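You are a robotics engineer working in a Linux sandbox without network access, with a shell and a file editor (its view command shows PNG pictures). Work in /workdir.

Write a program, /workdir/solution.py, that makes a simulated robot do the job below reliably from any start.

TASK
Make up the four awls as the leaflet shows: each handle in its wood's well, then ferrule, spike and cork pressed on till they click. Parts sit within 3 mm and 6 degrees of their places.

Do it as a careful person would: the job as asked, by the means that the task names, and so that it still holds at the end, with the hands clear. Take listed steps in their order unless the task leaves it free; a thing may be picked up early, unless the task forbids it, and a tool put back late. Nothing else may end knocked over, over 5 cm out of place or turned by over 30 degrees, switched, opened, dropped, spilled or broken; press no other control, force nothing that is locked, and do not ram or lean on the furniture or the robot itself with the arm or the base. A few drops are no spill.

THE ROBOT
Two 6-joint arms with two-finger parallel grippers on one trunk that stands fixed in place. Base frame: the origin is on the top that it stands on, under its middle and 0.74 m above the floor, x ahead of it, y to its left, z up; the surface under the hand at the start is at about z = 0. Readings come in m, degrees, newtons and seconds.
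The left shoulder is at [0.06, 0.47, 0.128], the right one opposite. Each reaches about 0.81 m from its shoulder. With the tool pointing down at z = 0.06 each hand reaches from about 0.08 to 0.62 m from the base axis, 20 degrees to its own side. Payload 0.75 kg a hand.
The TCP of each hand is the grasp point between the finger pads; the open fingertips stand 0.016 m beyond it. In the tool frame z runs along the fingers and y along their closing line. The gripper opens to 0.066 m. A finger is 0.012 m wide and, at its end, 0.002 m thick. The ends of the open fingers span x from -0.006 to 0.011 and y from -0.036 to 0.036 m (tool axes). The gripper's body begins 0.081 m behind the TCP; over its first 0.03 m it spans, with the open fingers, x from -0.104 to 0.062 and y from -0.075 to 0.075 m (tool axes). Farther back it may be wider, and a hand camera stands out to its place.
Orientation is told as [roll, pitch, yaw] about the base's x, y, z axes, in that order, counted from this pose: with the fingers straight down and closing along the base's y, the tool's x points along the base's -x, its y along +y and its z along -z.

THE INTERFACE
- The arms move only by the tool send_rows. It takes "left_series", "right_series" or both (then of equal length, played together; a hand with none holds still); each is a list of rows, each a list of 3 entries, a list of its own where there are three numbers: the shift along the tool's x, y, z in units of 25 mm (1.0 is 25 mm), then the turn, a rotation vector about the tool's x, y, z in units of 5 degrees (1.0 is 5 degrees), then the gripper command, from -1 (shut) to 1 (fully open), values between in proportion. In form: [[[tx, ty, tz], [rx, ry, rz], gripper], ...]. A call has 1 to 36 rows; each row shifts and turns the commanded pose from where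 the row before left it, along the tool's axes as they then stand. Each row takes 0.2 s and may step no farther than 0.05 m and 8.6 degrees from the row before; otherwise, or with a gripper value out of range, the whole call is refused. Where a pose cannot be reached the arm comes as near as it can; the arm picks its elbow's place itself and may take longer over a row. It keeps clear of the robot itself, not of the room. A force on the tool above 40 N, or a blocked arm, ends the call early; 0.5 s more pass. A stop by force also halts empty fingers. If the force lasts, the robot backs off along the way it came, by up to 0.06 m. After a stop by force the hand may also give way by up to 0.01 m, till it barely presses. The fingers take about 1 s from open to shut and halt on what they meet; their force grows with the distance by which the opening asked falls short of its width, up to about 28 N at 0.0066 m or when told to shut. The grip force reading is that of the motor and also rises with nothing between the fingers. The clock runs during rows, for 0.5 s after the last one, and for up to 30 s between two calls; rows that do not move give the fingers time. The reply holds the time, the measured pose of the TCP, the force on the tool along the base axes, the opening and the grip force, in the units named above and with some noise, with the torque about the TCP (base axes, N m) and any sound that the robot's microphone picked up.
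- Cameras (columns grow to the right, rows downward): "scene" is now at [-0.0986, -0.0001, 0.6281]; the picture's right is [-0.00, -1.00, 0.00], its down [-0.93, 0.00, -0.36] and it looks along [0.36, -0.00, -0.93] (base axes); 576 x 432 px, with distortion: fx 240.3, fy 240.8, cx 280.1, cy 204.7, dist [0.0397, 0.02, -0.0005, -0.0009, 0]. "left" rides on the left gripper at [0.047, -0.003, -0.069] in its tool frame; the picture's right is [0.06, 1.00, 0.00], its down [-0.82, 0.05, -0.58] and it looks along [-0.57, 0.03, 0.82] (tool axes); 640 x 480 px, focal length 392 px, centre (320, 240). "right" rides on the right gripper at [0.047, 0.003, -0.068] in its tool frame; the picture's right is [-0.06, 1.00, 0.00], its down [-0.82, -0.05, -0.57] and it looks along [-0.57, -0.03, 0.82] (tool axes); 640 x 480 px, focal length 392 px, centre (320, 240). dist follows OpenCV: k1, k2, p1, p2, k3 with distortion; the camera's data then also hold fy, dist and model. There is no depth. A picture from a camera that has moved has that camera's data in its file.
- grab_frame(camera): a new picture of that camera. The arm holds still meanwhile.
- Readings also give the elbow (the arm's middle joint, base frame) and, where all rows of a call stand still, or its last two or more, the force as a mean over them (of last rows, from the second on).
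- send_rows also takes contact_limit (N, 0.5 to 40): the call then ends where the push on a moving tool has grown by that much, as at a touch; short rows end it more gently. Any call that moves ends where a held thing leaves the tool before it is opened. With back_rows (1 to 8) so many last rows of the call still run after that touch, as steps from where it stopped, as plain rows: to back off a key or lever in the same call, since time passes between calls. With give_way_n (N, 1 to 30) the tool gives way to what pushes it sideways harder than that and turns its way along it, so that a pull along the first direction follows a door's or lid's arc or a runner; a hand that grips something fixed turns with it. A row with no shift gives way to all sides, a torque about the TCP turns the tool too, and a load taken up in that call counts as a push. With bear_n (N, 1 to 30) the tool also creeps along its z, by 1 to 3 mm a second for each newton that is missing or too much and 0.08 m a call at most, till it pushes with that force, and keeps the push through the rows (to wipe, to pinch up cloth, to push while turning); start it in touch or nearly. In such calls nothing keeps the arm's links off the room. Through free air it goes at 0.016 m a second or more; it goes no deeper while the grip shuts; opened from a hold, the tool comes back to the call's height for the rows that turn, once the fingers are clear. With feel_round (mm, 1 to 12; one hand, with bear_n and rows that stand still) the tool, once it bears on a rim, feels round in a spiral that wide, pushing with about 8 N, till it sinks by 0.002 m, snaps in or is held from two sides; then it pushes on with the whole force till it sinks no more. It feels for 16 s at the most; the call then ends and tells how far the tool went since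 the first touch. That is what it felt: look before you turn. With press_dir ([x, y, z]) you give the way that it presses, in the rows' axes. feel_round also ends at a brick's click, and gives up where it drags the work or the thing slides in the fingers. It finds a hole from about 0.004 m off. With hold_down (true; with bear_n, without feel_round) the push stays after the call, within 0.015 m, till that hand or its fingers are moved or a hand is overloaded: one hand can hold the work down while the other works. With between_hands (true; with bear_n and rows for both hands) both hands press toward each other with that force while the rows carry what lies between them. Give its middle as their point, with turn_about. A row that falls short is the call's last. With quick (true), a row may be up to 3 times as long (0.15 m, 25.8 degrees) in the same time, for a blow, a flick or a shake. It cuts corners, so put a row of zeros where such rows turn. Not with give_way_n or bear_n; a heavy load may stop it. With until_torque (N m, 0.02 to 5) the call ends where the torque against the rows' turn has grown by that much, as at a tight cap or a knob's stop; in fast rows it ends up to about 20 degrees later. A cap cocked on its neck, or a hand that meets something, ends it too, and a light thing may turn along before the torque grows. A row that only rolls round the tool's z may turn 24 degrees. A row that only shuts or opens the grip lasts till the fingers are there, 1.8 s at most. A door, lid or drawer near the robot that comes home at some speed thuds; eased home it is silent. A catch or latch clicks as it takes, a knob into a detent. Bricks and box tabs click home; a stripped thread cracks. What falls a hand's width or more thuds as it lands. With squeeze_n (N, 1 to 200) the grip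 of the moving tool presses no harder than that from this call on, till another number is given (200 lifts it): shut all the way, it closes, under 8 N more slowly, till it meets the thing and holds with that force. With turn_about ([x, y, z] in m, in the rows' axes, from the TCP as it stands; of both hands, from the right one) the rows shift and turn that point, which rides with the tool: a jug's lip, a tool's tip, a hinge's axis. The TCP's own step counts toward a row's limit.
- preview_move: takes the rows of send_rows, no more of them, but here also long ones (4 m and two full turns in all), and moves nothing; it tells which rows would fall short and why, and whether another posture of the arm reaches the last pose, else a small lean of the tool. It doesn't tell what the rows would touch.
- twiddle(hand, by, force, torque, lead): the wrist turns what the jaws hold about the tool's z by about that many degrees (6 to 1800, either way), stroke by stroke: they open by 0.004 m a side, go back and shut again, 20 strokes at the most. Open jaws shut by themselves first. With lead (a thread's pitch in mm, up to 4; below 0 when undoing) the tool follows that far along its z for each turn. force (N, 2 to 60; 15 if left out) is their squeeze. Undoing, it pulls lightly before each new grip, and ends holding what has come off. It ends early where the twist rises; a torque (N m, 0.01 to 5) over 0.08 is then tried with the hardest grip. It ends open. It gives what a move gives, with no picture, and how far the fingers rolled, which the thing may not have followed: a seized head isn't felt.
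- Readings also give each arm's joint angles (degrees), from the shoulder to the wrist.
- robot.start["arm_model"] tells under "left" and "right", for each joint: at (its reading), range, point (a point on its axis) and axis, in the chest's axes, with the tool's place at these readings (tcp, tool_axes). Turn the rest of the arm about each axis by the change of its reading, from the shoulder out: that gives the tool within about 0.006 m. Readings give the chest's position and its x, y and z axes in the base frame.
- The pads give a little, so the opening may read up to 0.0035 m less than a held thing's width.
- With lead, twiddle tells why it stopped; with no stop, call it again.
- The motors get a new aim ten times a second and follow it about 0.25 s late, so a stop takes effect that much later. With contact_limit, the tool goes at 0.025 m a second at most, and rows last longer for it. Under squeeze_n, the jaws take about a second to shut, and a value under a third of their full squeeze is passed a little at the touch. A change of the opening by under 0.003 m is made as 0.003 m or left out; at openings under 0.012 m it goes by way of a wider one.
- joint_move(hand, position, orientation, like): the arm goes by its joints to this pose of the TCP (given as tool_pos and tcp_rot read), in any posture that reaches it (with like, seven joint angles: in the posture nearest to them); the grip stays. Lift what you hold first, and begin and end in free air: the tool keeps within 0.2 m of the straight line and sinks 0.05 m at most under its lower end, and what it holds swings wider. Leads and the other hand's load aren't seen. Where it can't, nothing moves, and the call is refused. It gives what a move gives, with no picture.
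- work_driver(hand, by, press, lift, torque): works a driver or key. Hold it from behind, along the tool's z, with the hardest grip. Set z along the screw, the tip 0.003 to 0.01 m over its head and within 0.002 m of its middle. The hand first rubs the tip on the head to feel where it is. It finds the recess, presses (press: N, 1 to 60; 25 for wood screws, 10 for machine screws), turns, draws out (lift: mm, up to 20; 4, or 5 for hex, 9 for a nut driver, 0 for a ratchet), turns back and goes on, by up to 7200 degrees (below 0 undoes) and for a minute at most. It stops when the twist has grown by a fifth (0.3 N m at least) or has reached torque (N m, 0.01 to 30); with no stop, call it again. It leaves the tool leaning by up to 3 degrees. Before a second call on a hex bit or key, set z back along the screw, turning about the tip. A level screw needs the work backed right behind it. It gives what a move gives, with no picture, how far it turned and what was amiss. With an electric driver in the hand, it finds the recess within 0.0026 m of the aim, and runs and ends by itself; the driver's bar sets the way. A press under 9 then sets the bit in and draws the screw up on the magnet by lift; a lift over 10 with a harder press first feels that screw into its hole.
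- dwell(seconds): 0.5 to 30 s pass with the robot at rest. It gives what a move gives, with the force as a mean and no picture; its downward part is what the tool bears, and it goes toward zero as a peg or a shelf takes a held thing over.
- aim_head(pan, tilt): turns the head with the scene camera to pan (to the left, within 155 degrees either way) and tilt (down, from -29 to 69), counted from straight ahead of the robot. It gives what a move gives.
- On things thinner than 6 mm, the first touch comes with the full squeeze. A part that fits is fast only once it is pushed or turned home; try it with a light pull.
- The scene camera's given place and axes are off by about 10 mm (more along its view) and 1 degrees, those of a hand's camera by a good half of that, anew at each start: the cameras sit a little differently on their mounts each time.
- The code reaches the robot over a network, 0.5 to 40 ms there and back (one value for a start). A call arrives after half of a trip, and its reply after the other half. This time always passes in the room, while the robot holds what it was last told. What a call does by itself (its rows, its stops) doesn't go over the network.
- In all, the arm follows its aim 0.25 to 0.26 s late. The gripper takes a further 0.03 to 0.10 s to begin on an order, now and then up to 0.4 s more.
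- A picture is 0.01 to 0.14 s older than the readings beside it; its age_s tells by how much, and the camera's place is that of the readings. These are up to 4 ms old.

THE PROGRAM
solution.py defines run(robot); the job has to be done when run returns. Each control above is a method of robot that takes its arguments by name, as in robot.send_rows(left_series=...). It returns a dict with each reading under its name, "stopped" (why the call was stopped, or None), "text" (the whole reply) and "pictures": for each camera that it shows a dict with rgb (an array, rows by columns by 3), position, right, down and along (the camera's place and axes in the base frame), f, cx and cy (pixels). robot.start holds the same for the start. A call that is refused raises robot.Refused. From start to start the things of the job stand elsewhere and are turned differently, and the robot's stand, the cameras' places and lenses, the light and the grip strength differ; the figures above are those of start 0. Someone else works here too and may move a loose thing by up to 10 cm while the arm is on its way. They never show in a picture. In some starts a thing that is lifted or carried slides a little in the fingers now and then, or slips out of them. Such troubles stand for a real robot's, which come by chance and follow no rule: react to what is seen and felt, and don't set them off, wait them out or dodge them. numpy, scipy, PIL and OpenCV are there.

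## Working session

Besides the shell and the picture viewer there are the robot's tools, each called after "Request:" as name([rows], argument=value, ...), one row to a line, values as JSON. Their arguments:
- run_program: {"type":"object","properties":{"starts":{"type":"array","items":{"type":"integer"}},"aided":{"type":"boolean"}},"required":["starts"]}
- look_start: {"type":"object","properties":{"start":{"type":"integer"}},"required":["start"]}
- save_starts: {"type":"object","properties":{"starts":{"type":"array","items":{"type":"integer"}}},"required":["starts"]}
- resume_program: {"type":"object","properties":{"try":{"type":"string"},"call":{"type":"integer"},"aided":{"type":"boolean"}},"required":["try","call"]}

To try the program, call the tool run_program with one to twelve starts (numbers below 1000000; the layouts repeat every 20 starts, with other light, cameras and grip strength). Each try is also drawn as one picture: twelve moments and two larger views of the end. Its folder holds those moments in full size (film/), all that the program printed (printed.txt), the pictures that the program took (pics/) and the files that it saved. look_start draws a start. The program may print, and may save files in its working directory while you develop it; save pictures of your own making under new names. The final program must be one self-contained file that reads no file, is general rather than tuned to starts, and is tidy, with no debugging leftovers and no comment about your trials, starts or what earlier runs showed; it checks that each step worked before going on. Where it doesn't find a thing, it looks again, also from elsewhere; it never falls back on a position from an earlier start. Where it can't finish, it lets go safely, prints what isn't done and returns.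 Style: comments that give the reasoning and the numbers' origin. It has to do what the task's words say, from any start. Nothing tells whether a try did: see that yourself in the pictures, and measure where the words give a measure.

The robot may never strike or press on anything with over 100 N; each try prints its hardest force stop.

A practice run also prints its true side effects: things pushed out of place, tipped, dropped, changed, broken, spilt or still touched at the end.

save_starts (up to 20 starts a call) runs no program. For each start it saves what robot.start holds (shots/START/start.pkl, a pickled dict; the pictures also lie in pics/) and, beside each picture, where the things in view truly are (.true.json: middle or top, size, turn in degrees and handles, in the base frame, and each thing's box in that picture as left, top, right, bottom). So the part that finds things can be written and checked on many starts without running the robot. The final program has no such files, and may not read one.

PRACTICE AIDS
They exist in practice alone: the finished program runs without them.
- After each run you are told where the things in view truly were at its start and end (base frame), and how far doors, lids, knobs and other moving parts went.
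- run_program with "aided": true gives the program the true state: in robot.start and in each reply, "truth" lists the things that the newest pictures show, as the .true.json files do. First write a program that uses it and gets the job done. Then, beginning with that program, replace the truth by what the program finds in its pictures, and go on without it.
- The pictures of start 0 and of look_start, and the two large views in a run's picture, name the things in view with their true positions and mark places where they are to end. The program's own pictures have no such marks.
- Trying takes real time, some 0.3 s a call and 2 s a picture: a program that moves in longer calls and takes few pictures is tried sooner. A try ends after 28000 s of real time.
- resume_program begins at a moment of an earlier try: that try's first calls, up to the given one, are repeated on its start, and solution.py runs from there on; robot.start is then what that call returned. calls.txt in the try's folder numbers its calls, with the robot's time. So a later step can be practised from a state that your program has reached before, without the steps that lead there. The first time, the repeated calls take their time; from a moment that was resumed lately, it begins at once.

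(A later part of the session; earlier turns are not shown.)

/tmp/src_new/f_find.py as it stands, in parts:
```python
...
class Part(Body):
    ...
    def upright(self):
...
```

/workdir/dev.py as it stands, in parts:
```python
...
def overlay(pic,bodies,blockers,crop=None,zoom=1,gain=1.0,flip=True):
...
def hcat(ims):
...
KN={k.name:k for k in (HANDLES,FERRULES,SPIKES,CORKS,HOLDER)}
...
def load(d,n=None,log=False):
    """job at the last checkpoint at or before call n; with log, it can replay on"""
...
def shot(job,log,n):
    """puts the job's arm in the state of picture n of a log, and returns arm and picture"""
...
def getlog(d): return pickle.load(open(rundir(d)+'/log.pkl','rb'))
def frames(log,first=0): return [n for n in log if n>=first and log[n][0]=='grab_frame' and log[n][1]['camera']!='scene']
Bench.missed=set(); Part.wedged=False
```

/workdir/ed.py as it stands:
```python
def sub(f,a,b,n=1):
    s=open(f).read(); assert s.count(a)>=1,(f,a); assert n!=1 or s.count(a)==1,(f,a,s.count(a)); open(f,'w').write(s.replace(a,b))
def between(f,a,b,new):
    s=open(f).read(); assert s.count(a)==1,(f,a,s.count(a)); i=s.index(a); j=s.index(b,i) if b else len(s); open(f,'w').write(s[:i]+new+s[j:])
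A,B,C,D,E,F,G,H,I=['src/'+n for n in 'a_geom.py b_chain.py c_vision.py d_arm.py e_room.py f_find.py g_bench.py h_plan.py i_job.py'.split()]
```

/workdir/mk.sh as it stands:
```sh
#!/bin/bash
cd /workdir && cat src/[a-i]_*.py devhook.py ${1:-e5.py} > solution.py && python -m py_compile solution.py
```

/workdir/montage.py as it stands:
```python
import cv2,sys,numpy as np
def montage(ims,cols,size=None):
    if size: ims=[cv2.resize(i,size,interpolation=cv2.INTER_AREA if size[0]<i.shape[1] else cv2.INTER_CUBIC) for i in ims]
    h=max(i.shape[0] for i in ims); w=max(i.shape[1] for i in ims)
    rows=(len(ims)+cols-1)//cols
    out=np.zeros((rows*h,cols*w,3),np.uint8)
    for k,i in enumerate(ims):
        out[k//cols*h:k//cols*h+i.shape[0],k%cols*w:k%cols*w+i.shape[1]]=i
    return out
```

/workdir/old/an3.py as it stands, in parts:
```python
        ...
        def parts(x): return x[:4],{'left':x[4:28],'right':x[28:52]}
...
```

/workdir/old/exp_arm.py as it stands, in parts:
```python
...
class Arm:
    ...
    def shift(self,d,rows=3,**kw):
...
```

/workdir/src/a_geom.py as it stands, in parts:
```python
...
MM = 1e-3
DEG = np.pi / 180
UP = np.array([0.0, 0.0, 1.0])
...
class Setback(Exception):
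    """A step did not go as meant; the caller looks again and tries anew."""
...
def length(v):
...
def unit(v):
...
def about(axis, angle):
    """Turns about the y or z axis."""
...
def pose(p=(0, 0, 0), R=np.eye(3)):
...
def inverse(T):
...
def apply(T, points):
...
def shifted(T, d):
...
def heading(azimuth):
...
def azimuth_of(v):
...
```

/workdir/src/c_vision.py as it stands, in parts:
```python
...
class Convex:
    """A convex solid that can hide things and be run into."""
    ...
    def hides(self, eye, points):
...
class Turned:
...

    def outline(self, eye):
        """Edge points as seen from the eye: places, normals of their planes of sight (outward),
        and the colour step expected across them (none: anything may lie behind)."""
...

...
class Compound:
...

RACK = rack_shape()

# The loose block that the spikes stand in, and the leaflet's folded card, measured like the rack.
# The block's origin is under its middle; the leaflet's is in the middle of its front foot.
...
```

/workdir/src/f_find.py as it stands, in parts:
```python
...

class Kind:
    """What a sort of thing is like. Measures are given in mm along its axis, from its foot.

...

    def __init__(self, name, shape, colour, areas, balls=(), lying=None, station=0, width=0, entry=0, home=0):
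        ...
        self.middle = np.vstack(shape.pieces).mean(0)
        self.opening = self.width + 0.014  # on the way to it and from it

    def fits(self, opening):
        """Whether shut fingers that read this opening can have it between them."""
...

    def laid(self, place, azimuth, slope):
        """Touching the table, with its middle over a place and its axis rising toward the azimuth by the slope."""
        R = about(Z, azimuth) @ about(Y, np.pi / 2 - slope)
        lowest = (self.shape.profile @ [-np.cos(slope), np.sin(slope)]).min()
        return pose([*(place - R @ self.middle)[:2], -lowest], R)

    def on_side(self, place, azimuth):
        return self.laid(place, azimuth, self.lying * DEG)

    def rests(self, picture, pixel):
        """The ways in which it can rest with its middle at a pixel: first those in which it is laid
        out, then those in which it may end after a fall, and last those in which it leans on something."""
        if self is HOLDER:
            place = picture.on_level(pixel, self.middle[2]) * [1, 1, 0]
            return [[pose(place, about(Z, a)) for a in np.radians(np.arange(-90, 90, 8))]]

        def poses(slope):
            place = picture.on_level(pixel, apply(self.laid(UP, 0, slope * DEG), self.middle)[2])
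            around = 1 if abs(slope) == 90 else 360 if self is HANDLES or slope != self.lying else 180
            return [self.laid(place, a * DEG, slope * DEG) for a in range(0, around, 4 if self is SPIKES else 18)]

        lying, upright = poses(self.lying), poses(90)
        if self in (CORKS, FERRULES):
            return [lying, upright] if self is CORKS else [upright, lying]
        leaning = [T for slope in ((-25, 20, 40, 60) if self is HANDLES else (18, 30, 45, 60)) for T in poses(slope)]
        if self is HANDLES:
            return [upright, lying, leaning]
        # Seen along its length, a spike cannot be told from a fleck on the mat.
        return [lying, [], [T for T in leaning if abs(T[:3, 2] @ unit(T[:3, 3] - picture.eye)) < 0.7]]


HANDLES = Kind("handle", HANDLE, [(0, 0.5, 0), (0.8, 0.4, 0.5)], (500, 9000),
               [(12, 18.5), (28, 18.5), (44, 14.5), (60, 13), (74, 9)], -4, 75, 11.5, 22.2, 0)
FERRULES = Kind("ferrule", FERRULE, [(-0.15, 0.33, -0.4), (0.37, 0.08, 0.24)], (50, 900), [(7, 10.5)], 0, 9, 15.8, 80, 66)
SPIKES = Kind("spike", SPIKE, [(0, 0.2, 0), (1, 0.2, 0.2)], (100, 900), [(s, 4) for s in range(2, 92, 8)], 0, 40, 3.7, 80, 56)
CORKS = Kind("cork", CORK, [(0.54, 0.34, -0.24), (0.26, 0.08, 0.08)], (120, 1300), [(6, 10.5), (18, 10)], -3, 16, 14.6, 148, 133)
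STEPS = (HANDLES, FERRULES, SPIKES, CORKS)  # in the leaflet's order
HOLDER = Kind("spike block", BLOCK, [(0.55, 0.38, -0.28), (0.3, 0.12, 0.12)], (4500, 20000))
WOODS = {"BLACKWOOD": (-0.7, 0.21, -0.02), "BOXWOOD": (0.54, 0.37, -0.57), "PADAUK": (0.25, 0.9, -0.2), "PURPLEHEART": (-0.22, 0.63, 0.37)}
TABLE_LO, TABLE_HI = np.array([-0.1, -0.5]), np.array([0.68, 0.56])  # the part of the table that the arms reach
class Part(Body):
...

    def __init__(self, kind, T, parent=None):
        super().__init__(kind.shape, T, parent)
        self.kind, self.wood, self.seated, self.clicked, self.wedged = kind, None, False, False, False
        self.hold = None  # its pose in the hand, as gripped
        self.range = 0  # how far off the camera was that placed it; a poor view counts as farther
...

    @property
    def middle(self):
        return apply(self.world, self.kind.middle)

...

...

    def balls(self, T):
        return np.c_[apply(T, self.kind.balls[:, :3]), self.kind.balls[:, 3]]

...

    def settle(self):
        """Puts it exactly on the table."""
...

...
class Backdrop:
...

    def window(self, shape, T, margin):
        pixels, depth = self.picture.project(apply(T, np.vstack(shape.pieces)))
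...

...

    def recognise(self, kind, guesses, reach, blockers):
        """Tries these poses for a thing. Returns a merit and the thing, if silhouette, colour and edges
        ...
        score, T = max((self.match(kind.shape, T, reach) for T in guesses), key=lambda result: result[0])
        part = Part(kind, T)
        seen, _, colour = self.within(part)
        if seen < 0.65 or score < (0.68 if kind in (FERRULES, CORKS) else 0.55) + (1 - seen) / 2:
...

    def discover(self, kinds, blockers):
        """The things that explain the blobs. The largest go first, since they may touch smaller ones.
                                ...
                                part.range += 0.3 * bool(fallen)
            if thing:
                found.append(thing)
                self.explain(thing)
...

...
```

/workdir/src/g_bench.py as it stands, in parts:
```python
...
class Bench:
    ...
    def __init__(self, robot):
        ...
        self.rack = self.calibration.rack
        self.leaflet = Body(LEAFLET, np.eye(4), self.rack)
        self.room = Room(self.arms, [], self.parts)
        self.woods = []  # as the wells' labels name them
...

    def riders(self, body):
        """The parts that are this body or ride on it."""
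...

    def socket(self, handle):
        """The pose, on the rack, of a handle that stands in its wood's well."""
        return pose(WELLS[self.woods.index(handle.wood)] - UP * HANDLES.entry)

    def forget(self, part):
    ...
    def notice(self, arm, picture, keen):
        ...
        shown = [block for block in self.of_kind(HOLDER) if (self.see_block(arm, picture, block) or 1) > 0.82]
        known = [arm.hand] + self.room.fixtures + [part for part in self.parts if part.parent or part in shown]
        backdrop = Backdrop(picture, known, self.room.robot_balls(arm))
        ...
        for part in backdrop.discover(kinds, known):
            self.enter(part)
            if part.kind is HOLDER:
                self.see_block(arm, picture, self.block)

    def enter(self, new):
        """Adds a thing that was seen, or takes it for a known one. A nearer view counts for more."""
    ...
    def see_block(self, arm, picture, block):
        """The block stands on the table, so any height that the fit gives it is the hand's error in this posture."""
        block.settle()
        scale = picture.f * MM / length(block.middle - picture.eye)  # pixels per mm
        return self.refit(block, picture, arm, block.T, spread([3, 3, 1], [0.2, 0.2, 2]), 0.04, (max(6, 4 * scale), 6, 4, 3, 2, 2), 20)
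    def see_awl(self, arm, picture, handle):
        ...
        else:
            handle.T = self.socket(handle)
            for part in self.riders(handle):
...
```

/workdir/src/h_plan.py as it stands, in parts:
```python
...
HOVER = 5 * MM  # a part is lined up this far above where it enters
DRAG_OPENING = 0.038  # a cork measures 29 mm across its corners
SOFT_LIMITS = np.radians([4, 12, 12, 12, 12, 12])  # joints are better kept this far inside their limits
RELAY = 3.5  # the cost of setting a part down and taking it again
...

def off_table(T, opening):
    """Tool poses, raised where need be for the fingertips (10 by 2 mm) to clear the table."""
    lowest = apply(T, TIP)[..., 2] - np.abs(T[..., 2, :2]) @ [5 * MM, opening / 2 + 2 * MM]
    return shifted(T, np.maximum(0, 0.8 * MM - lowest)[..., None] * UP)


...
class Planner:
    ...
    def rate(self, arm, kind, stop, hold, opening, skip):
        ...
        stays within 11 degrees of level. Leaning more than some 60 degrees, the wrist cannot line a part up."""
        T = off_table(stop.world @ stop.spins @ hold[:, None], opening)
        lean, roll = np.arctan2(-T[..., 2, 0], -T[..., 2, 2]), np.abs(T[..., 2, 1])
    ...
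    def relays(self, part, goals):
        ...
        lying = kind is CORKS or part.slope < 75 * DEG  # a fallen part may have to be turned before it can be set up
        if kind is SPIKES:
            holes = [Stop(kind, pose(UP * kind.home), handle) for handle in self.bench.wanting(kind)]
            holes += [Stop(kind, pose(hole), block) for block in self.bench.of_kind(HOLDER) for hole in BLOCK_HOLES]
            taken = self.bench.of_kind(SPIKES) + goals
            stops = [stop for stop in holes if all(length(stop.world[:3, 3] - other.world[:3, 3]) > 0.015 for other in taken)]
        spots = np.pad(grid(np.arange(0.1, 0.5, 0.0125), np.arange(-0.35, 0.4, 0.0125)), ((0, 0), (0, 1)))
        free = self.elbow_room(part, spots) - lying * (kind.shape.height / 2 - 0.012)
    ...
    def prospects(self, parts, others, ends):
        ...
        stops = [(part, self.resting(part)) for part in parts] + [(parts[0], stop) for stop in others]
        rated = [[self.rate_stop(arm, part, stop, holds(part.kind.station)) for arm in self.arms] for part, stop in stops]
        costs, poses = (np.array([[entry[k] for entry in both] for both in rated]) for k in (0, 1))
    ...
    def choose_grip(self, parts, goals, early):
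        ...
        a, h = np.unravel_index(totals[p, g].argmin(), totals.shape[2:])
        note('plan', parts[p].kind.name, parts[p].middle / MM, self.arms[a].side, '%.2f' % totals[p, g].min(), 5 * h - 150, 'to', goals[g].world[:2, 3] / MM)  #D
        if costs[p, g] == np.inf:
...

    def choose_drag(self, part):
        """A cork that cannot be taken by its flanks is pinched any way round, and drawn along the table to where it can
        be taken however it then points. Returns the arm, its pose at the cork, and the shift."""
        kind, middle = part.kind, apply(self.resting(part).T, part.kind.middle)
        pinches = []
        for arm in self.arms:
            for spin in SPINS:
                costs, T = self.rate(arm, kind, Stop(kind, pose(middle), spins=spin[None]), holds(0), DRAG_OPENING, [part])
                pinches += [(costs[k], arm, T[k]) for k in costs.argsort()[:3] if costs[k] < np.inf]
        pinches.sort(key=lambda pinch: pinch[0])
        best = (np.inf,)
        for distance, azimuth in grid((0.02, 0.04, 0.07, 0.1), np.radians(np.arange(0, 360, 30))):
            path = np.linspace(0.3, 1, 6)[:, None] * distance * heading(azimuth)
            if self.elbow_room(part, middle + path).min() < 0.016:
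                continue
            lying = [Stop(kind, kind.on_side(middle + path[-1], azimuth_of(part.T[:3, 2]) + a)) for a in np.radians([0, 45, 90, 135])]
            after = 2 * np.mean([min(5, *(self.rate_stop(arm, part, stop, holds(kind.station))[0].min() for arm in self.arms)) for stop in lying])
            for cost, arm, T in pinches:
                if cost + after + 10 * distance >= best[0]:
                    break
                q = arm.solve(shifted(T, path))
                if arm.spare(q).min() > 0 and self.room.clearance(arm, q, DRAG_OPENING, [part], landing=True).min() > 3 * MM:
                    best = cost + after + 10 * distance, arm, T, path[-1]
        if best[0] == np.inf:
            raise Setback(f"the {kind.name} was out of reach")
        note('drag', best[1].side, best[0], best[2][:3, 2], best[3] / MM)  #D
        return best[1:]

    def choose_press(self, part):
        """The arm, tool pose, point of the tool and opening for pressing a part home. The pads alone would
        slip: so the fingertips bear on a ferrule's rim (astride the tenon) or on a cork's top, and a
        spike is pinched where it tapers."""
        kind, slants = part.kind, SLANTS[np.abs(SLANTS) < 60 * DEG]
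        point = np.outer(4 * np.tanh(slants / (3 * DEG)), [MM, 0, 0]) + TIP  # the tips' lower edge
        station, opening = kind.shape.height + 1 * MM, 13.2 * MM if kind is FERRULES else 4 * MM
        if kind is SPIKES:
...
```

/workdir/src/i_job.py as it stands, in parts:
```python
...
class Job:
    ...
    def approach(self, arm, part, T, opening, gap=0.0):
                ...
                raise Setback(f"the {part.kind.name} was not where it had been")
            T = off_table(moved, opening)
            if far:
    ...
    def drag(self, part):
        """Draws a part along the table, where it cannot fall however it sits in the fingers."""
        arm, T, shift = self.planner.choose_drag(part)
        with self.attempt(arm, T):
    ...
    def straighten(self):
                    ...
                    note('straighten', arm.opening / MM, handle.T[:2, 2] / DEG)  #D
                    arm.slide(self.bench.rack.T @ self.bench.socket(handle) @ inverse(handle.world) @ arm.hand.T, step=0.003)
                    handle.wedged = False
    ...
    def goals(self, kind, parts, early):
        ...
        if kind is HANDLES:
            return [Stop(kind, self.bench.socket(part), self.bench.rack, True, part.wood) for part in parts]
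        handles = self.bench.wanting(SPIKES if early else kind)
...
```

View /workdir/v/m.png

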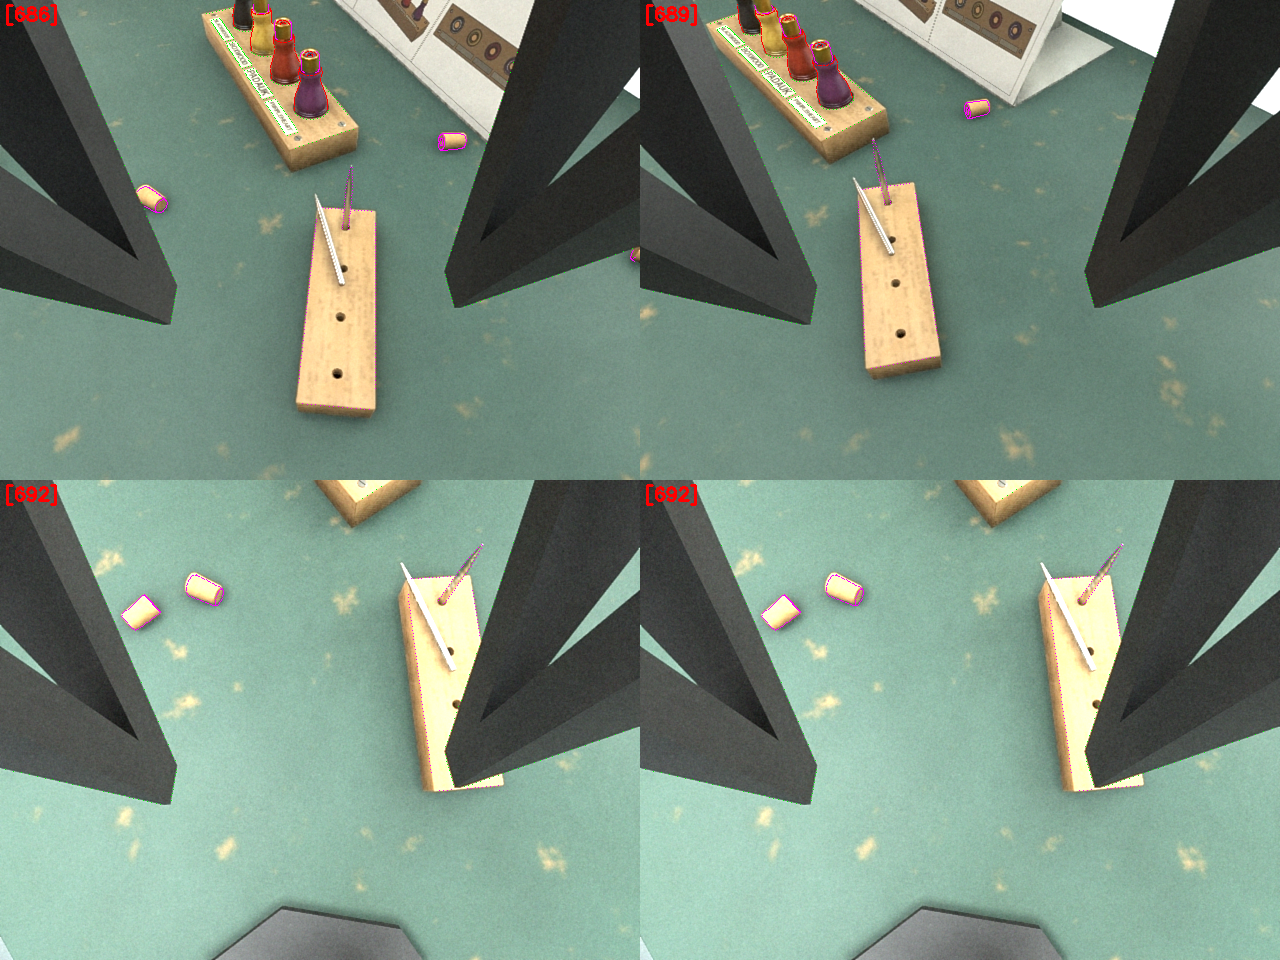

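```bash
cd /workdir && cat > /tmp/e8.py <<'EOF'
from ed import *
sub(C,'''    def outline(self, eye):
        """Edge points as seen from the eye: places''','''    def lowest(self, T):
        """The height of its lowest point at this pose."""
        return T[2, 3] + (self.profile @ [-length(T[:2, 2]), T[2, 2]]).min()

    def outline(self, eye):
        """Edge points as seen from the eye: places''')
sub(C,'''RACK = rack_shape()
''','''RACK = rack_shape()
LABELS = Compound([Convex(box_corners([*LABEL_AT - LABEL_HALF, 0], [*LABEL_AT + LABEL_HALF, 0.001]) + well) for well in WELLS])
''')
sub(F,'''class Kind:
    """What a sort''','''def props_among(bodies):
    """The rack and the block: a fallen part may lie on these, or lean on them."""
    return [body for body in bodies if body.shape in (RACK, BLOCK)]


def ground(props, places):
    """The height of the table, or of the prop that stands there. What merely touches a prop's side is not on it."""
    heights = np.zeros(places.shape[:-1])
    for body in props:
        over = body.shape.solids[0].distance(apply(inverse(body.world), places * [1, 1, 0] + 0.01 * UP)) < -1.5 * MM
        heights[over] = RACK_HEIGHT if body.shape is RACK else BLOCK_HEIGHT
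    return heights


class Kind:
    """What a sort''')
sub(F,'''        self.opening = self.width + 0.014  # on the way to it and from it
''','''        self.opening = self.width + 0.014  # on the way to it and from it
        self.long = isinstance(shape, Turned) and shape.height > 0.05
''')
between(F,'''    def laid(self, place, azimuth, slope):''','''HANDLES = Kind(''','''    def laid(self, place, azimuth, slope):
        """Touching the table, with its middle over a place and its axis rising toward the azimuth by the slope."""
        R = about(Z, azimuth) @ about(Y, np.pi / 2 - slope)
        return pose([*(place - R @ self.middle)[:2], -self.shape.lowest(pose(R=R))], R)

    def on_side(self, place, azimuth):
        return self.laid(place, azimuth, self.lying * DEG)

    def toppled(self, eye, point, azimuth, props):
        """How it rests on its side among props, with its middle on the line of sight through a point:
        it takes the slope at which its middle can sink lowest."""
        ray, heights, slopes = (point - eye) / (point - eye)[2], np.arange(55, 0, -1) * MM, np.radians(np.arange(-60, 61))[:, None]
        places = eye + np.outer(heights - eye[2], ray)
        below = ground(props, places[:, None] + np.arange(-60, 61)[:, None] * MM * heading(azimuth))
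        radius, station = (self.shape.flank - [0, self.middle[2]]).T
        out, up = station * np.cos(slopes) + radius * np.sin(slopes), station * np.sin(slopes) - radius * np.cos(slopes)
        lifts = (below[:, np.round(out / MM).astype(int) + 60] - up).max(2)  # by place and slope
        lifts = lifts[np.argmax(lifts.min(1) >= heights)]
        R = about(Z, azimuth) @ about(Y, np.pi / 2 - slopes[lifts.argmin(), 0])
        return pose(eye + (lifts.min() - eye[2]) * ray - R @ self.middle, R)

    def rests(self, picture, pixel, fallen, props):
        """The poses in which it can rest with its middle at a pixel, as it was laid out or else after a fall.
        Corks are laid out on their sides, all else upright."""
        if self is HOLDER:
            place = picture.on_level(pixel, self.middle[2]) * [1, 1, 0]
            return [pose(place, about(Z, a)) for a in np.radians(np.arange(-90, 90, 8))]
        if fallen == (self is CORKS):
            return [pose(picture.on_level(pixel, self.middle[2]) * [1, 1, 0])]
        place = picture.on_level(pixel, self.shape.radius)
        azimuths = np.radians(np.arange(0, 360 if self is HANDLES else 180, 4 if self is SPIKES else 18))
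        if not self.long:
            return [self.on_side(place, a) for a in azimuths]
        # Seen along its length, a spike cannot be told from a fleck on the mat.
        poses = [self.toppled(picture.eye, place, a, props) for a in azimuths]
        return [T for T in poses if self is HANDLES or abs(T[:3, 2] @ unit(place - picture.eye)) < 0.85]


''')
sub(F,"(74, 9)], -4, 75","(74, 9)], -10, 75")
sub(F,'''    def __init__(self, kind, T, parent=None):
        super().__init__(kind.shape, T, parent)
        self.kind, self.wood, self.seated, self.clicked, self.wedged = kind, None, False, False, False
''','''    def __init__(self, kind, T, parent=None, wood=None):
        super().__init__(kind.shape, T, parent)
        self.kind, self.wood, self.seated, self.clicked, self.wedged = kind, wood, False, False, False
''')
between(F,'''    @property
    def leaning(self):''','''    def balls(self, T):''','')
between(F,'''    def settle(self):''','''    def window(self, shape''','''    def settle(self, eye, props, half_turns=0):
        """Puts it exactly on what it rests on, after turning it end for end if so asked."""
        azimuth = azimuth_of(self.T[:3, 2]) + np.pi * half_turns
        if self.kind is HOLDER:
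            self.T = pose(self.middle * [1, 1, 0], about(Z, azimuth_of(self.T[:3, 0])))
        elif self.on_end:
            self.T = self.kind.laid(self.middle, azimuth, np.sign(self.slope) * (-1) ** half_turns * np.pi / 2)
        elif self.kind.long:
            self.T = self.kind.toppled(eye, self.middle, azimuth, props)
        else:
            self.T = self.kind.on_side(self.middle, azimuth)

    def fit_on_table(self, picture, blockers):
        """Lays its outline on the picture's edges. A cork or spike is tried both ways round; the block, at places along its length."""
        guesses, results, props = [self.T], [], props_among(blockers)
        if self.kind is HOLDER:
            guesses += [self.T @ pose([0, shift * MM, 0]) for shift in (-20, -10, 10, 20)]
        if self.kind in (CORKS, SPIKES):
            self.settle(picture.eye, props, half_turns=1)
            guesses.append(self.T)
        for self.T in guesses:
            scale = picture.f * MM / length(self.middle - picture.eye)  # pixels per mm
            toppled = self.kind.long and not self.on_end  # then its slope depends on its place, so it is fitted twice
            for reach in (10,) * toppled + (10 if self.kind is HOLDER else 0,):
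                doubt = spread([4, 4, 0.6], [0.5, 0.5, 10])
                if not self.on_end:
                    axes = about(Z, azimuth_of(self.T[:3, 2]))
                    doubt = spread([4, 4, 0.6], [5, 3 if self.kind is HANDLES else 1.5, 12], axes, toppled * (self.middle - self.T[:3, 3]))
                reaches = (reach,) * bool(reach) + (max(4, 2 * scale), 3, 2, 2)
                [quality], _ = fit([(picture, self)], [(self, self.T, doubt)], blockers, reaches)
                self.settle(picture.eye, props)
            results.append((quality, self.T))
        quality, self.T = max(results, key=lambda result: result[0].closeness)
        return quality


class Backdrop:
    """Sorts a picture's pixels into bare table, known bodies, and what stands out from the table. With props,
    these count as table too, so that what has fallen on them stands out."""

    def __init__(self, picture, bodies, balls, props):
        self.picture, self.props = picture, props
        grid = np.stack(np.meshgrid(*[np.arange(1.5, n, 4) for n in picture.size]), -1)
        spots = picture.on_level(grid.reshape(-1, 2), 0)
        rays = unit(picture.rays(grid.reshape(-1, 2)))
        free = (rays[:, 2] < -0.35) & ((spots[:, :2] > TABLE_LO) & (spots[:, :2] < TABLE_HI)).all(1)
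        for *centre, radius in balls:
            free &= length(np.cross(rays, centre - picture.eye)) > radius
        bare = np.ones_like(free)
        for body in bodies:
            cells = bare if body in props else free
            cells[cells] = ~body.hides(picture.eye, spots[cells])
        self.free, bare = (cv2.resize(cv2.erode(cells.reshape(grid.shape[:2]).astype(np.uint8), np.ones((3, 3), np.uint8)),
                                      tuple(picture.size), interpolation=cv2.INTER_NEAREST) for cells in (free, bare))
        # Brightness of red, and red and blue against green, as logarithms: shadows leave the last two alone.
        shade = np.log(cv2.GaussianBlur(picture.rgb, (0, 0), 0.8) + 10)
        colour = shade[..., [0, 0, 2]] - shade[..., 1:2] * np.float32([0, 1, 1])
        mat, wood = (np.median(colour[where][::7], 0) if where.any() else np.zeros(3) for where in (self.free & bare > 0, self.free > bare))
        self.colour, wood = colour - mat, (wood - mat)[1:]
        hue = self.colour[..., 1:]
        hue = hue - wood * ((1 - bare) * np.clip(hue @ wood / (wood @ wood + 1e-6), 0, 1.3))[..., None]  # at a prop's edge, the two mix
        dark = bare * np.clip(-self.colour[..., 0] - 0.4, 0, 0.3) / 4  # blackwood has little colour
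        self.thing = np.clip((length(hue) + dark - 0.06) / 0.14, 0, 1).astype(np.float32)

''')
between(F,'''    def recognise(self, kind, guesses''','''        part = Part(kind, T)
''','''    def recognise(self, kind, fallen, pixel, reach, blockers):
        """Tries a thing near a pixel. Returns a merit and the thing, if silhouette, colour and edges
        agree. The mat's own pale flecks score up to 0.7 as small parts."""
        for reach in (reach, 4) if fallen and kind.long else (reach,):
            guesses = kind.rests(self.picture, pixel, fallen, self.props)
            score, T = max((self.match(kind.shape, T, reach) for T in guesses), key=lambda result: result[0])
            pixel = self.picture.project(apply(T, kind.middle))[0]
''')
between(F,'''    def discover(self, kinds, blockers):''','''            if thing:
''','''    def discover(self, options, blockers):
        """The things that explain the blobs. The largest go first, since they may touch smaller ones.
        Each option is a kind, whether it has fallen, and a handicap if that is unlikely."""
        found, tried = [], []
        while len(tried) < 30:
            fresh = [blob for blob in self.blobs() if all(length(blob[0] - other) > 2 for other in tried)]
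            if not fresh:
                break
            pixel, half, area = max(fresh, key=lambda blob: blob[2])
            tried.append(pixel)
            best, thing = 1.1, None
            for kind, fallen, handicap in options:
                # A ferrule can pass for a cork; no other kinds are mistaken for each other.
                if kind.areas[0] < area < kind.areas[1] and (not thing or thing.kind in (kind, CORKS)) and not (handicap and best > 1.6):
                    merit, part = self.recognise(kind, fallen, pixel, 4 + half // 2, blockers + found)
                    if merit - handicap > best:
                        best, thing = merit - handicap, part
                        part.range += handicap
''')
sub(G,'''        self.leaflet = Body(LEAFLET, np.eye(4), self.rack)
''','''        self.leaflet, self.labels = Body(LEAFLET, np.eye(4), self.rack), Body(LABELS, np.eye(4), self.rack)
''')
sub(G,'''    def riders(self, body):''','''    def vacancies(self, kind):
        """A part for each empty place in the rack, the awls and the block that one of this kind can sit in."""
        known = self.of_kind(kind)
        if kind is HANDLES:
            return [Part(kind, self.socket(wood), self.rack, wood) for wood in self.woods if all(part.wood != wood for part in known)]
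        places = [Part(kind, pose(UP * kind.home), handle) for handle in self.wanting(kind)]
        if kind is SPIKES:
            places += [Part(kind, pose(hole), block) for block in self.of_kind(HOLDER) for hole in BLOCK_HOLES]
        return [place for place in places if all(length(place.middle - part.middle) > 0.015 for part in known)]

    def riders(self, body):''')
sub(G,'''    def socket(self, handle):
        """The pose, on the rack, of a handle that stands in its wood's well."""
        return pose(WELLS[self.woods.index(handle.wood)] - UP * HANDLES.entry)
''','''    def socket(self, wood):
        """The pose, on the rack, of a handle that stands in this wood's well."""
        return pose(WELLS[self.woods.index(wood)] - UP * HANDLES.entry)
''')
sub(G,"self.socket(handle)","self.socket(handle.wood)",2)
sub(I,"self.bench.socket(handle)","self.bench.socket(handle.wood)")
sub(I,"self.bench.socket(part)","self.bench.socket(part.wood)")
between(G,'''        known = [arm.hand] + self.room.fixtures + [part for part in self.parts if part.parent or part in shown]''','''            self.enter(part)
''','''        # A part that has gone missing is sought in any pose, until all of its kind sit in something again.
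        astray = [kind for kind in self.missed if keen and kind is not HOLDER and sum(bool(part.parent) for part in self.of_kind(kind)) < 4]
        for kind in astray:
            self.see_vacancies(arm, picture, kind)
        known = [arm.hand] + self.room.fixtures + [part for part in self.parts if part.parent or part in shown]
        props = props_among(known) if any(kind.long for kind in astray) else []
        backdrop = Backdrop(picture, known + [self.labels], self.room.robot_balls(arm), props)
        for part in loose:
            seen, stands_out, _ = backdrop.within(part)
            if seen > 0.5 and stands_out < 0.25 and backdrop.in_range(part.middle, picture.eye):
                self.forget(part)
        options = [(HOLDER, False, 0)]
        for kind in (HANDLES, CORKS, FERRULES):
            options += [(kind, False, 0)] + keen * [(kind, True, 0 if kind in astray else 0.25)]
        for part in backdrop.discover(options + (SPIKES in astray) * [(SPIKES, True, 0)], known):
''')
sub(G,'''    def enter(self, new):''','''    def see_vacancies(self, arm, picture, kind):
        """A part that has slipped from the fingers may have dropped into the place that it came from, or was going to."""
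        for part in self.vacancies(kind):
            if len(self.of_kind(kind)) < 4 and length(part.middle - picture.eye) < 0.3:
                share = self.refit(part, picture, arm, part.world, spread([1, 1, 2], 1), 4 * MM, least=40) or 0
                note('vacancy', kind.name, part.middle / MM, share)  #D
                if share > 0.8:
                    part.seated = part.parent is not self.block
                    self.parts.append(part)

    def enter(self, new):''')
sub(G,"        block.settle()\n","        block.settle(picture.eye, [])\n")
# planner
sub(H,'''def off_table(T, opening):
    """Tool poses, raised where need be for the fingertips (10 by 2 mm) to clear the table."""
    lowest = apply(T, TIP)[..., 2] - np.abs(T[..., 2, :2]) @ [5 * MM, opening / 2 + 2 * MM]
    return shifted(T, np.maximum(0, 0.8 * MM - lowest)[..., None] * UP)
''','''def grips(kind):
    """The holds by which a part can be carried. Fingers that come from a handle's foot would shut on its collar."""
    return holds(kind.station, SLANTS[np.abs(SLANTS) < (97 if kind is HANDLES else 180) * DEG])


def off_ground(T, opening, part):
    """Tool poses, raised where need be for the fingertips (10 by 2 mm) to clear what a part rests on."""
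    lowest = apply(T, TIP)[..., 2] - np.abs(T[..., 2, :2]) @ [5 * MM, opening / 2 + 2 * MM]
    return shifted(T, np.maximum(0, part.shape.lowest(part.world) + 0.8 * MM - lowest)[..., None] * UP)
''')
sub(H,"off_table(stop.world @ stop.spins @ hold[:, None], opening)","off_ground(stop.world @ stop.spins @ hold[:, None], opening, stop)")
sub(I,"off_table(moved, opening)","off_ground(moved, opening, part)")
sub(H,"holds(part.kind.station)","grips(part.kind)",2)
sub(H,"5 * h - 150","5 * (h - len(grips(parts[p].kind)) // 2)")
sub(H,'''DRAG_OPENING = 0.038  # a cork measures 29 mm across its corners
''','')
between(H,'''        if kind is SPIKES:
            holes = [Stop''','''        spots = np.pad(''','''        if kind is SPIKES:
            stops = [Stop(kind, place.T, place.parent) for place in self.bench.vacancies(kind) if all(place.parent is not goal.parent for goal in goals)]
''')
between(H,'''    def choose_drag(self, part):''','''    def choose_press(self''','''    def choose_drag(self, part):
        """A part that cannot be taken is pinched where it can be, and drawn along the table to where it can be taken. A short
        one is pinched any way round, and may then point anywhere. Returns the arm, its pose and opening, and the shift."""
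        kind, rest = part.kind, self.resting(part).T
        opening = 2 * kind.shape.radius + 0.021  # a cork measures 12 mm more across its corners
        middle, azimuth, balls = apply(rest, kind.middle), azimuth_of(rest[:3, 2]), part.balls(rest)
        frames, turns = pose(middle) @ SPINS, np.radians([0, 45, 90, 135])
        if kind.long and not part.on_end:
            frames = [pose(apply(rest, k * kind.shape.height * UP), about(Z, azimuth + a)) for k, a in grid((0.25, 0.5, 0.75), (0, np.pi))]
            turns = [0]
        pinches = []
        for arm, frame in product(self.arms, frames):
            costs, T = self.rate(arm, kind, Stop(kind, rest, spins=(inverse(rest) @ frame)[None]), holds(0), opening, [part])
            pinches += [(costs[k], arm, T[k]) for k in costs.argsort()[:3] if costs[k] < np.inf]
        pinches.sort(key=lambda pinch: pinch[0])
        best = (np.inf,)
        for distance, bearing in grid((0.02, 0.04, 0.07, 0.1), np.radians(np.arange(0, 360, 30))):
            path = np.linspace(0, 1, 9)[:, None] * distance * heading(bearing)
            gaps = (self.elbow_room(part, balls[:, :3] + path[:, None]) - balls[:, 3]).min(1)
            if gaps[-1] < 5 * MM or gaps.min() < min(gaps[0], 5 * MM) - 0.5 * MM:
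                continue
            lying = [Stop(kind, kind.on_side(middle + path[-1], azimuth + a)) for a in turns]
            after = 2 * np.mean([min(5, *(self.rate_stop(arm, part, stop, grips(kind))[0].min() for arm in self.arms)) for stop in lying])
            for cost, arm, T in pinches:
                if cost + after + 10 * distance >= best[0]:
                    break
                q = arm.solve(shifted(T, path[2:]))
                if arm.spare(q).min() > 0 and self.room.clearance(arm, q, opening, [part], landing=True).min() > 3 * MM:
                    best = cost + after + 10 * distance, arm, T, opening, path[-1]
        if best[0] == np.inf:
            raise Setback(f"the {kind.name} was out of reach")
        note('drag', best[1].side, best[0], best[2][:3, 2], best[4] / MM)  #D
        return best[1:]

''')
sub(I,"arm, T, shift = self.planner.choose_drag(part)","arm, T, opening, shift = self.planner.choose_drag(part)")
sub(I,"DRAG_OPENING","opening",2)
EOF
PYTHONPATH=. python /tmp/e8.py && sed -i 's/^Bench.missed=set(); Part.wedged=False/Bench.missed=set(); Part.wedged=False; Bench.labels=property(lambda s: Body(LABELS,np.eye(4),s.rack), lambda s,v: None)/' dev.py && ./mk.sh && python lint.py && cat > t_fall.py <<'EOF'
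# single-view finds of a fallen part: run, kind, first, last, count
from dev import *
import dev
LOG=[]
def note(*a): LOG.append(a)
dev.note=note
d,kn,a,z,cnt=sys.argv[1],sys.argv[2],*map(int,sys.argv[3:6]); kind=KN[kn]
log=getlog(d); ims=[]; t0=time.time(); k=0
for N in frames(log,a):
    tr=[t for t in log[N][2].get('truth') or [] if kn in t['name'] and t['tilt']>20]
    if N>z or not tr or k>=cnt: continue
    k+=1; job=load(d,N); b=job.bench; b.missed={kind}; t=tr[0]
    for p in [p for p in b.of_kind(kind) if p.parent in [None]+[x.hand for x in b.arms] and (not p.parent is None or length(p.middle-t['centre'])<0.03)]: b.parts.remove(p)
    for x in b.arms: x.held=None
    before=list(b.parts); LOG.clear(); arm,pic=shot(job,log,N); b.notice(arm,pic,keen=True)
    new=[p for p in b.parts if p not in before]
    print(N,'range %.2f'%length(pic.eye-t['centre']),'tilt',t['tilt'],*[(p.kind.name,((apply(p.world,p.shape.height/2*UP)-t['centre'])*1e3).round().astype(int).tolist(),round(90-p.slope/DEG),round(azimuth_of(p.world[:3,2])/DEG),np.round(np.r_[p.dbg[0],p.dbg[1],p.dbg[3]],2).tolist() if hasattr(p,'dbg') else 'seat') for p in new if p.kind is kind or length(p.middle-t['centre'])<0.05],[round(l[3],2) for l in LOG if l[0]=='vacancy'])
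    known=[arm.hand]+b.room.fixtures+[p for p in b.parts if p.parent or p.kind is HOLDER]
    bd=Backdrop(pic,known+[b.labels],b.room.robot_balls(arm),props_among(known)); c=pic.project(np.array(t['centre']))[0]
    im=overlay(pic,new,[],crop=(c,100),zoom=1.2); pic.rgb=np.where(bd.free[...,None]>0,bd.thing[...,None]*np.ones(3)*255,[60,0,90]); ims.append(np.vstack([im,overlay(pic,[],[],crop=(c,100),zoom=1.2)]))
print('t%.0f'%(time.time()-t0))
ims+=[ims[0]*0]*(-len(ims)%6); cv2.imwrite(sys.argv[6],np.vstack([hcat(ims[i:i+6]) for i in range(0,len(ims),6)]))
EOF
python t_fall.py 038_start14 spike 681 730 12 v/a.png > /tmp/a.txt 2>&1 & python t_fall.py 038_start0 spike 435 490 12 v/b.png; wait; cat /tmp/a.txt
```

```text
unused ['BOX_EDGES', 'base64', 'os', 'run']
unused methods ['persistent_id', 'persistent_load']
odd attrs []
Traceback (most recent call last):
  File "/workdir/t_fall.py", line 15, in <module>
    before=list(b.parts); LOG.clear(); arm,pic=shot(job,log,N); b.notice(arm,pic,keen=True)
                                                                ~~~~~~~~^^^^^^^^^^^^^^^^^^^
  File "<string>", line 1484, in notice
  File "<string>", line 1233, in discover
  File "<string>", line 1209, in recognise
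  File "<string>", line 1102, in fit_on_table
TypeError: can't multiply sequence by non-int of type 'numpy.bool'Traceback (most recent call last):
  File "/workdir/t_fall.py", line 15, in <module>
    before=list(b.parts); LOG.clear(); arm,pic=shot(job,log,N); b.notice(arm,pic,keen=True)
                                                                ~~~~~~~~^^^^^^^^^^^^^^^^^^^
  File "<string>", line 1484, in notice
  File "<string>", line 1233, in discover
  File "<string>", line 1209, in recognise
  File "<string>", line 1102, in fit_on_table
TypeError: can't multiply sequence by non-int of type 'numpy.bool'
```

```bash
cd /workdir && cat > /tmp/e9.py <<'EOF'
from ed import *
between(F,'''            toppled = self.kind.long and not self.on_end  #''','''            results.append((quality''','''            reaches = (10,) * (self.kind is HOLDER) + (max(4, 2 * scale), 3, 2, 2)
            for _ in range(2 if self.kind.long and not self.on_end else 1):  # a toppled part's slope depends on its place
                doubt = spread([4, 4, 0.6], [0.5, 0.5, 10])
                if not self.on_end:
                    doubt = spread([4, 4, 0.6], [5, 3 if self.kind is HANDLES else 1.5, 12], about(Z, azimuth_of(self.T[:3, 2])))
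                [quality], _ = fit([(picture, self)], [(self, self.T, doubt)], blockers, reaches)
                self.settle(picture.eye, props)
''')
EOF
PYTHONPATH=. python /tmp/e9.py; python t_fall.py 038_start14 spike 681 730 12 v/a.png > /tmp/a.txt 2>&1 & python t_fall.py 038_start0 spike 435 490 12 v/b.png; wait; cat /tmp/a.txt
```

```text
441 range 0.37 tilt 57 [np.float64(0.43)]
444 range 0.34 tilt 57 [0, 0]
447 range 0.41 tilt 57 [0]
451 range 0.46 tilt 57 [np.float64(0.27)]
454 range 0.47 tilt 57 []
458 range 0.40 tilt 57 [0]
461 range 0.39 tilt 57 [0]
465 range 0.46 tilt 57 [np.float64(1.0)]
469 range 0.26 tilt 57 [0, 0, 0, 0]
473 range 0.39 tilt 57 [0, 0, np.float64(0.28)]
477 range 0.50 tilt 57 []
481 range 0.47 tilt 57 [np.float64(0.28)]
t28
686 range 0.32 tilt 90 [np.float64(0.71), np.float64(0.47), np.float64(0.25)]
689 range 0.34 tilt 90 [np.float64(0.54), np.float64(0.25)]
692 range 0.31 tilt 90 [np.float64(0.16), 0, 0]
696 range 0.48 tilt 90 [0]
700 range 0.28 tilt 90 [0, np.float64(0.47), 0, 0]
703 range 0.31 tilt 90 [0, 0]
707 range 0.67 tilt 90 []
710 range 0.66 tilt 90 []
714 range 0.30 tilt 90 [0, 0, 0]
717 range 0.33 tilt 90 [np.float64(0.6), np.float64(0.58), np.float64(0.37)]
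720 range 0.30 tilt 90 [0, 0, 0]
724 range 0.53 tilt 90 [np.float64(0.38)]
t23
```

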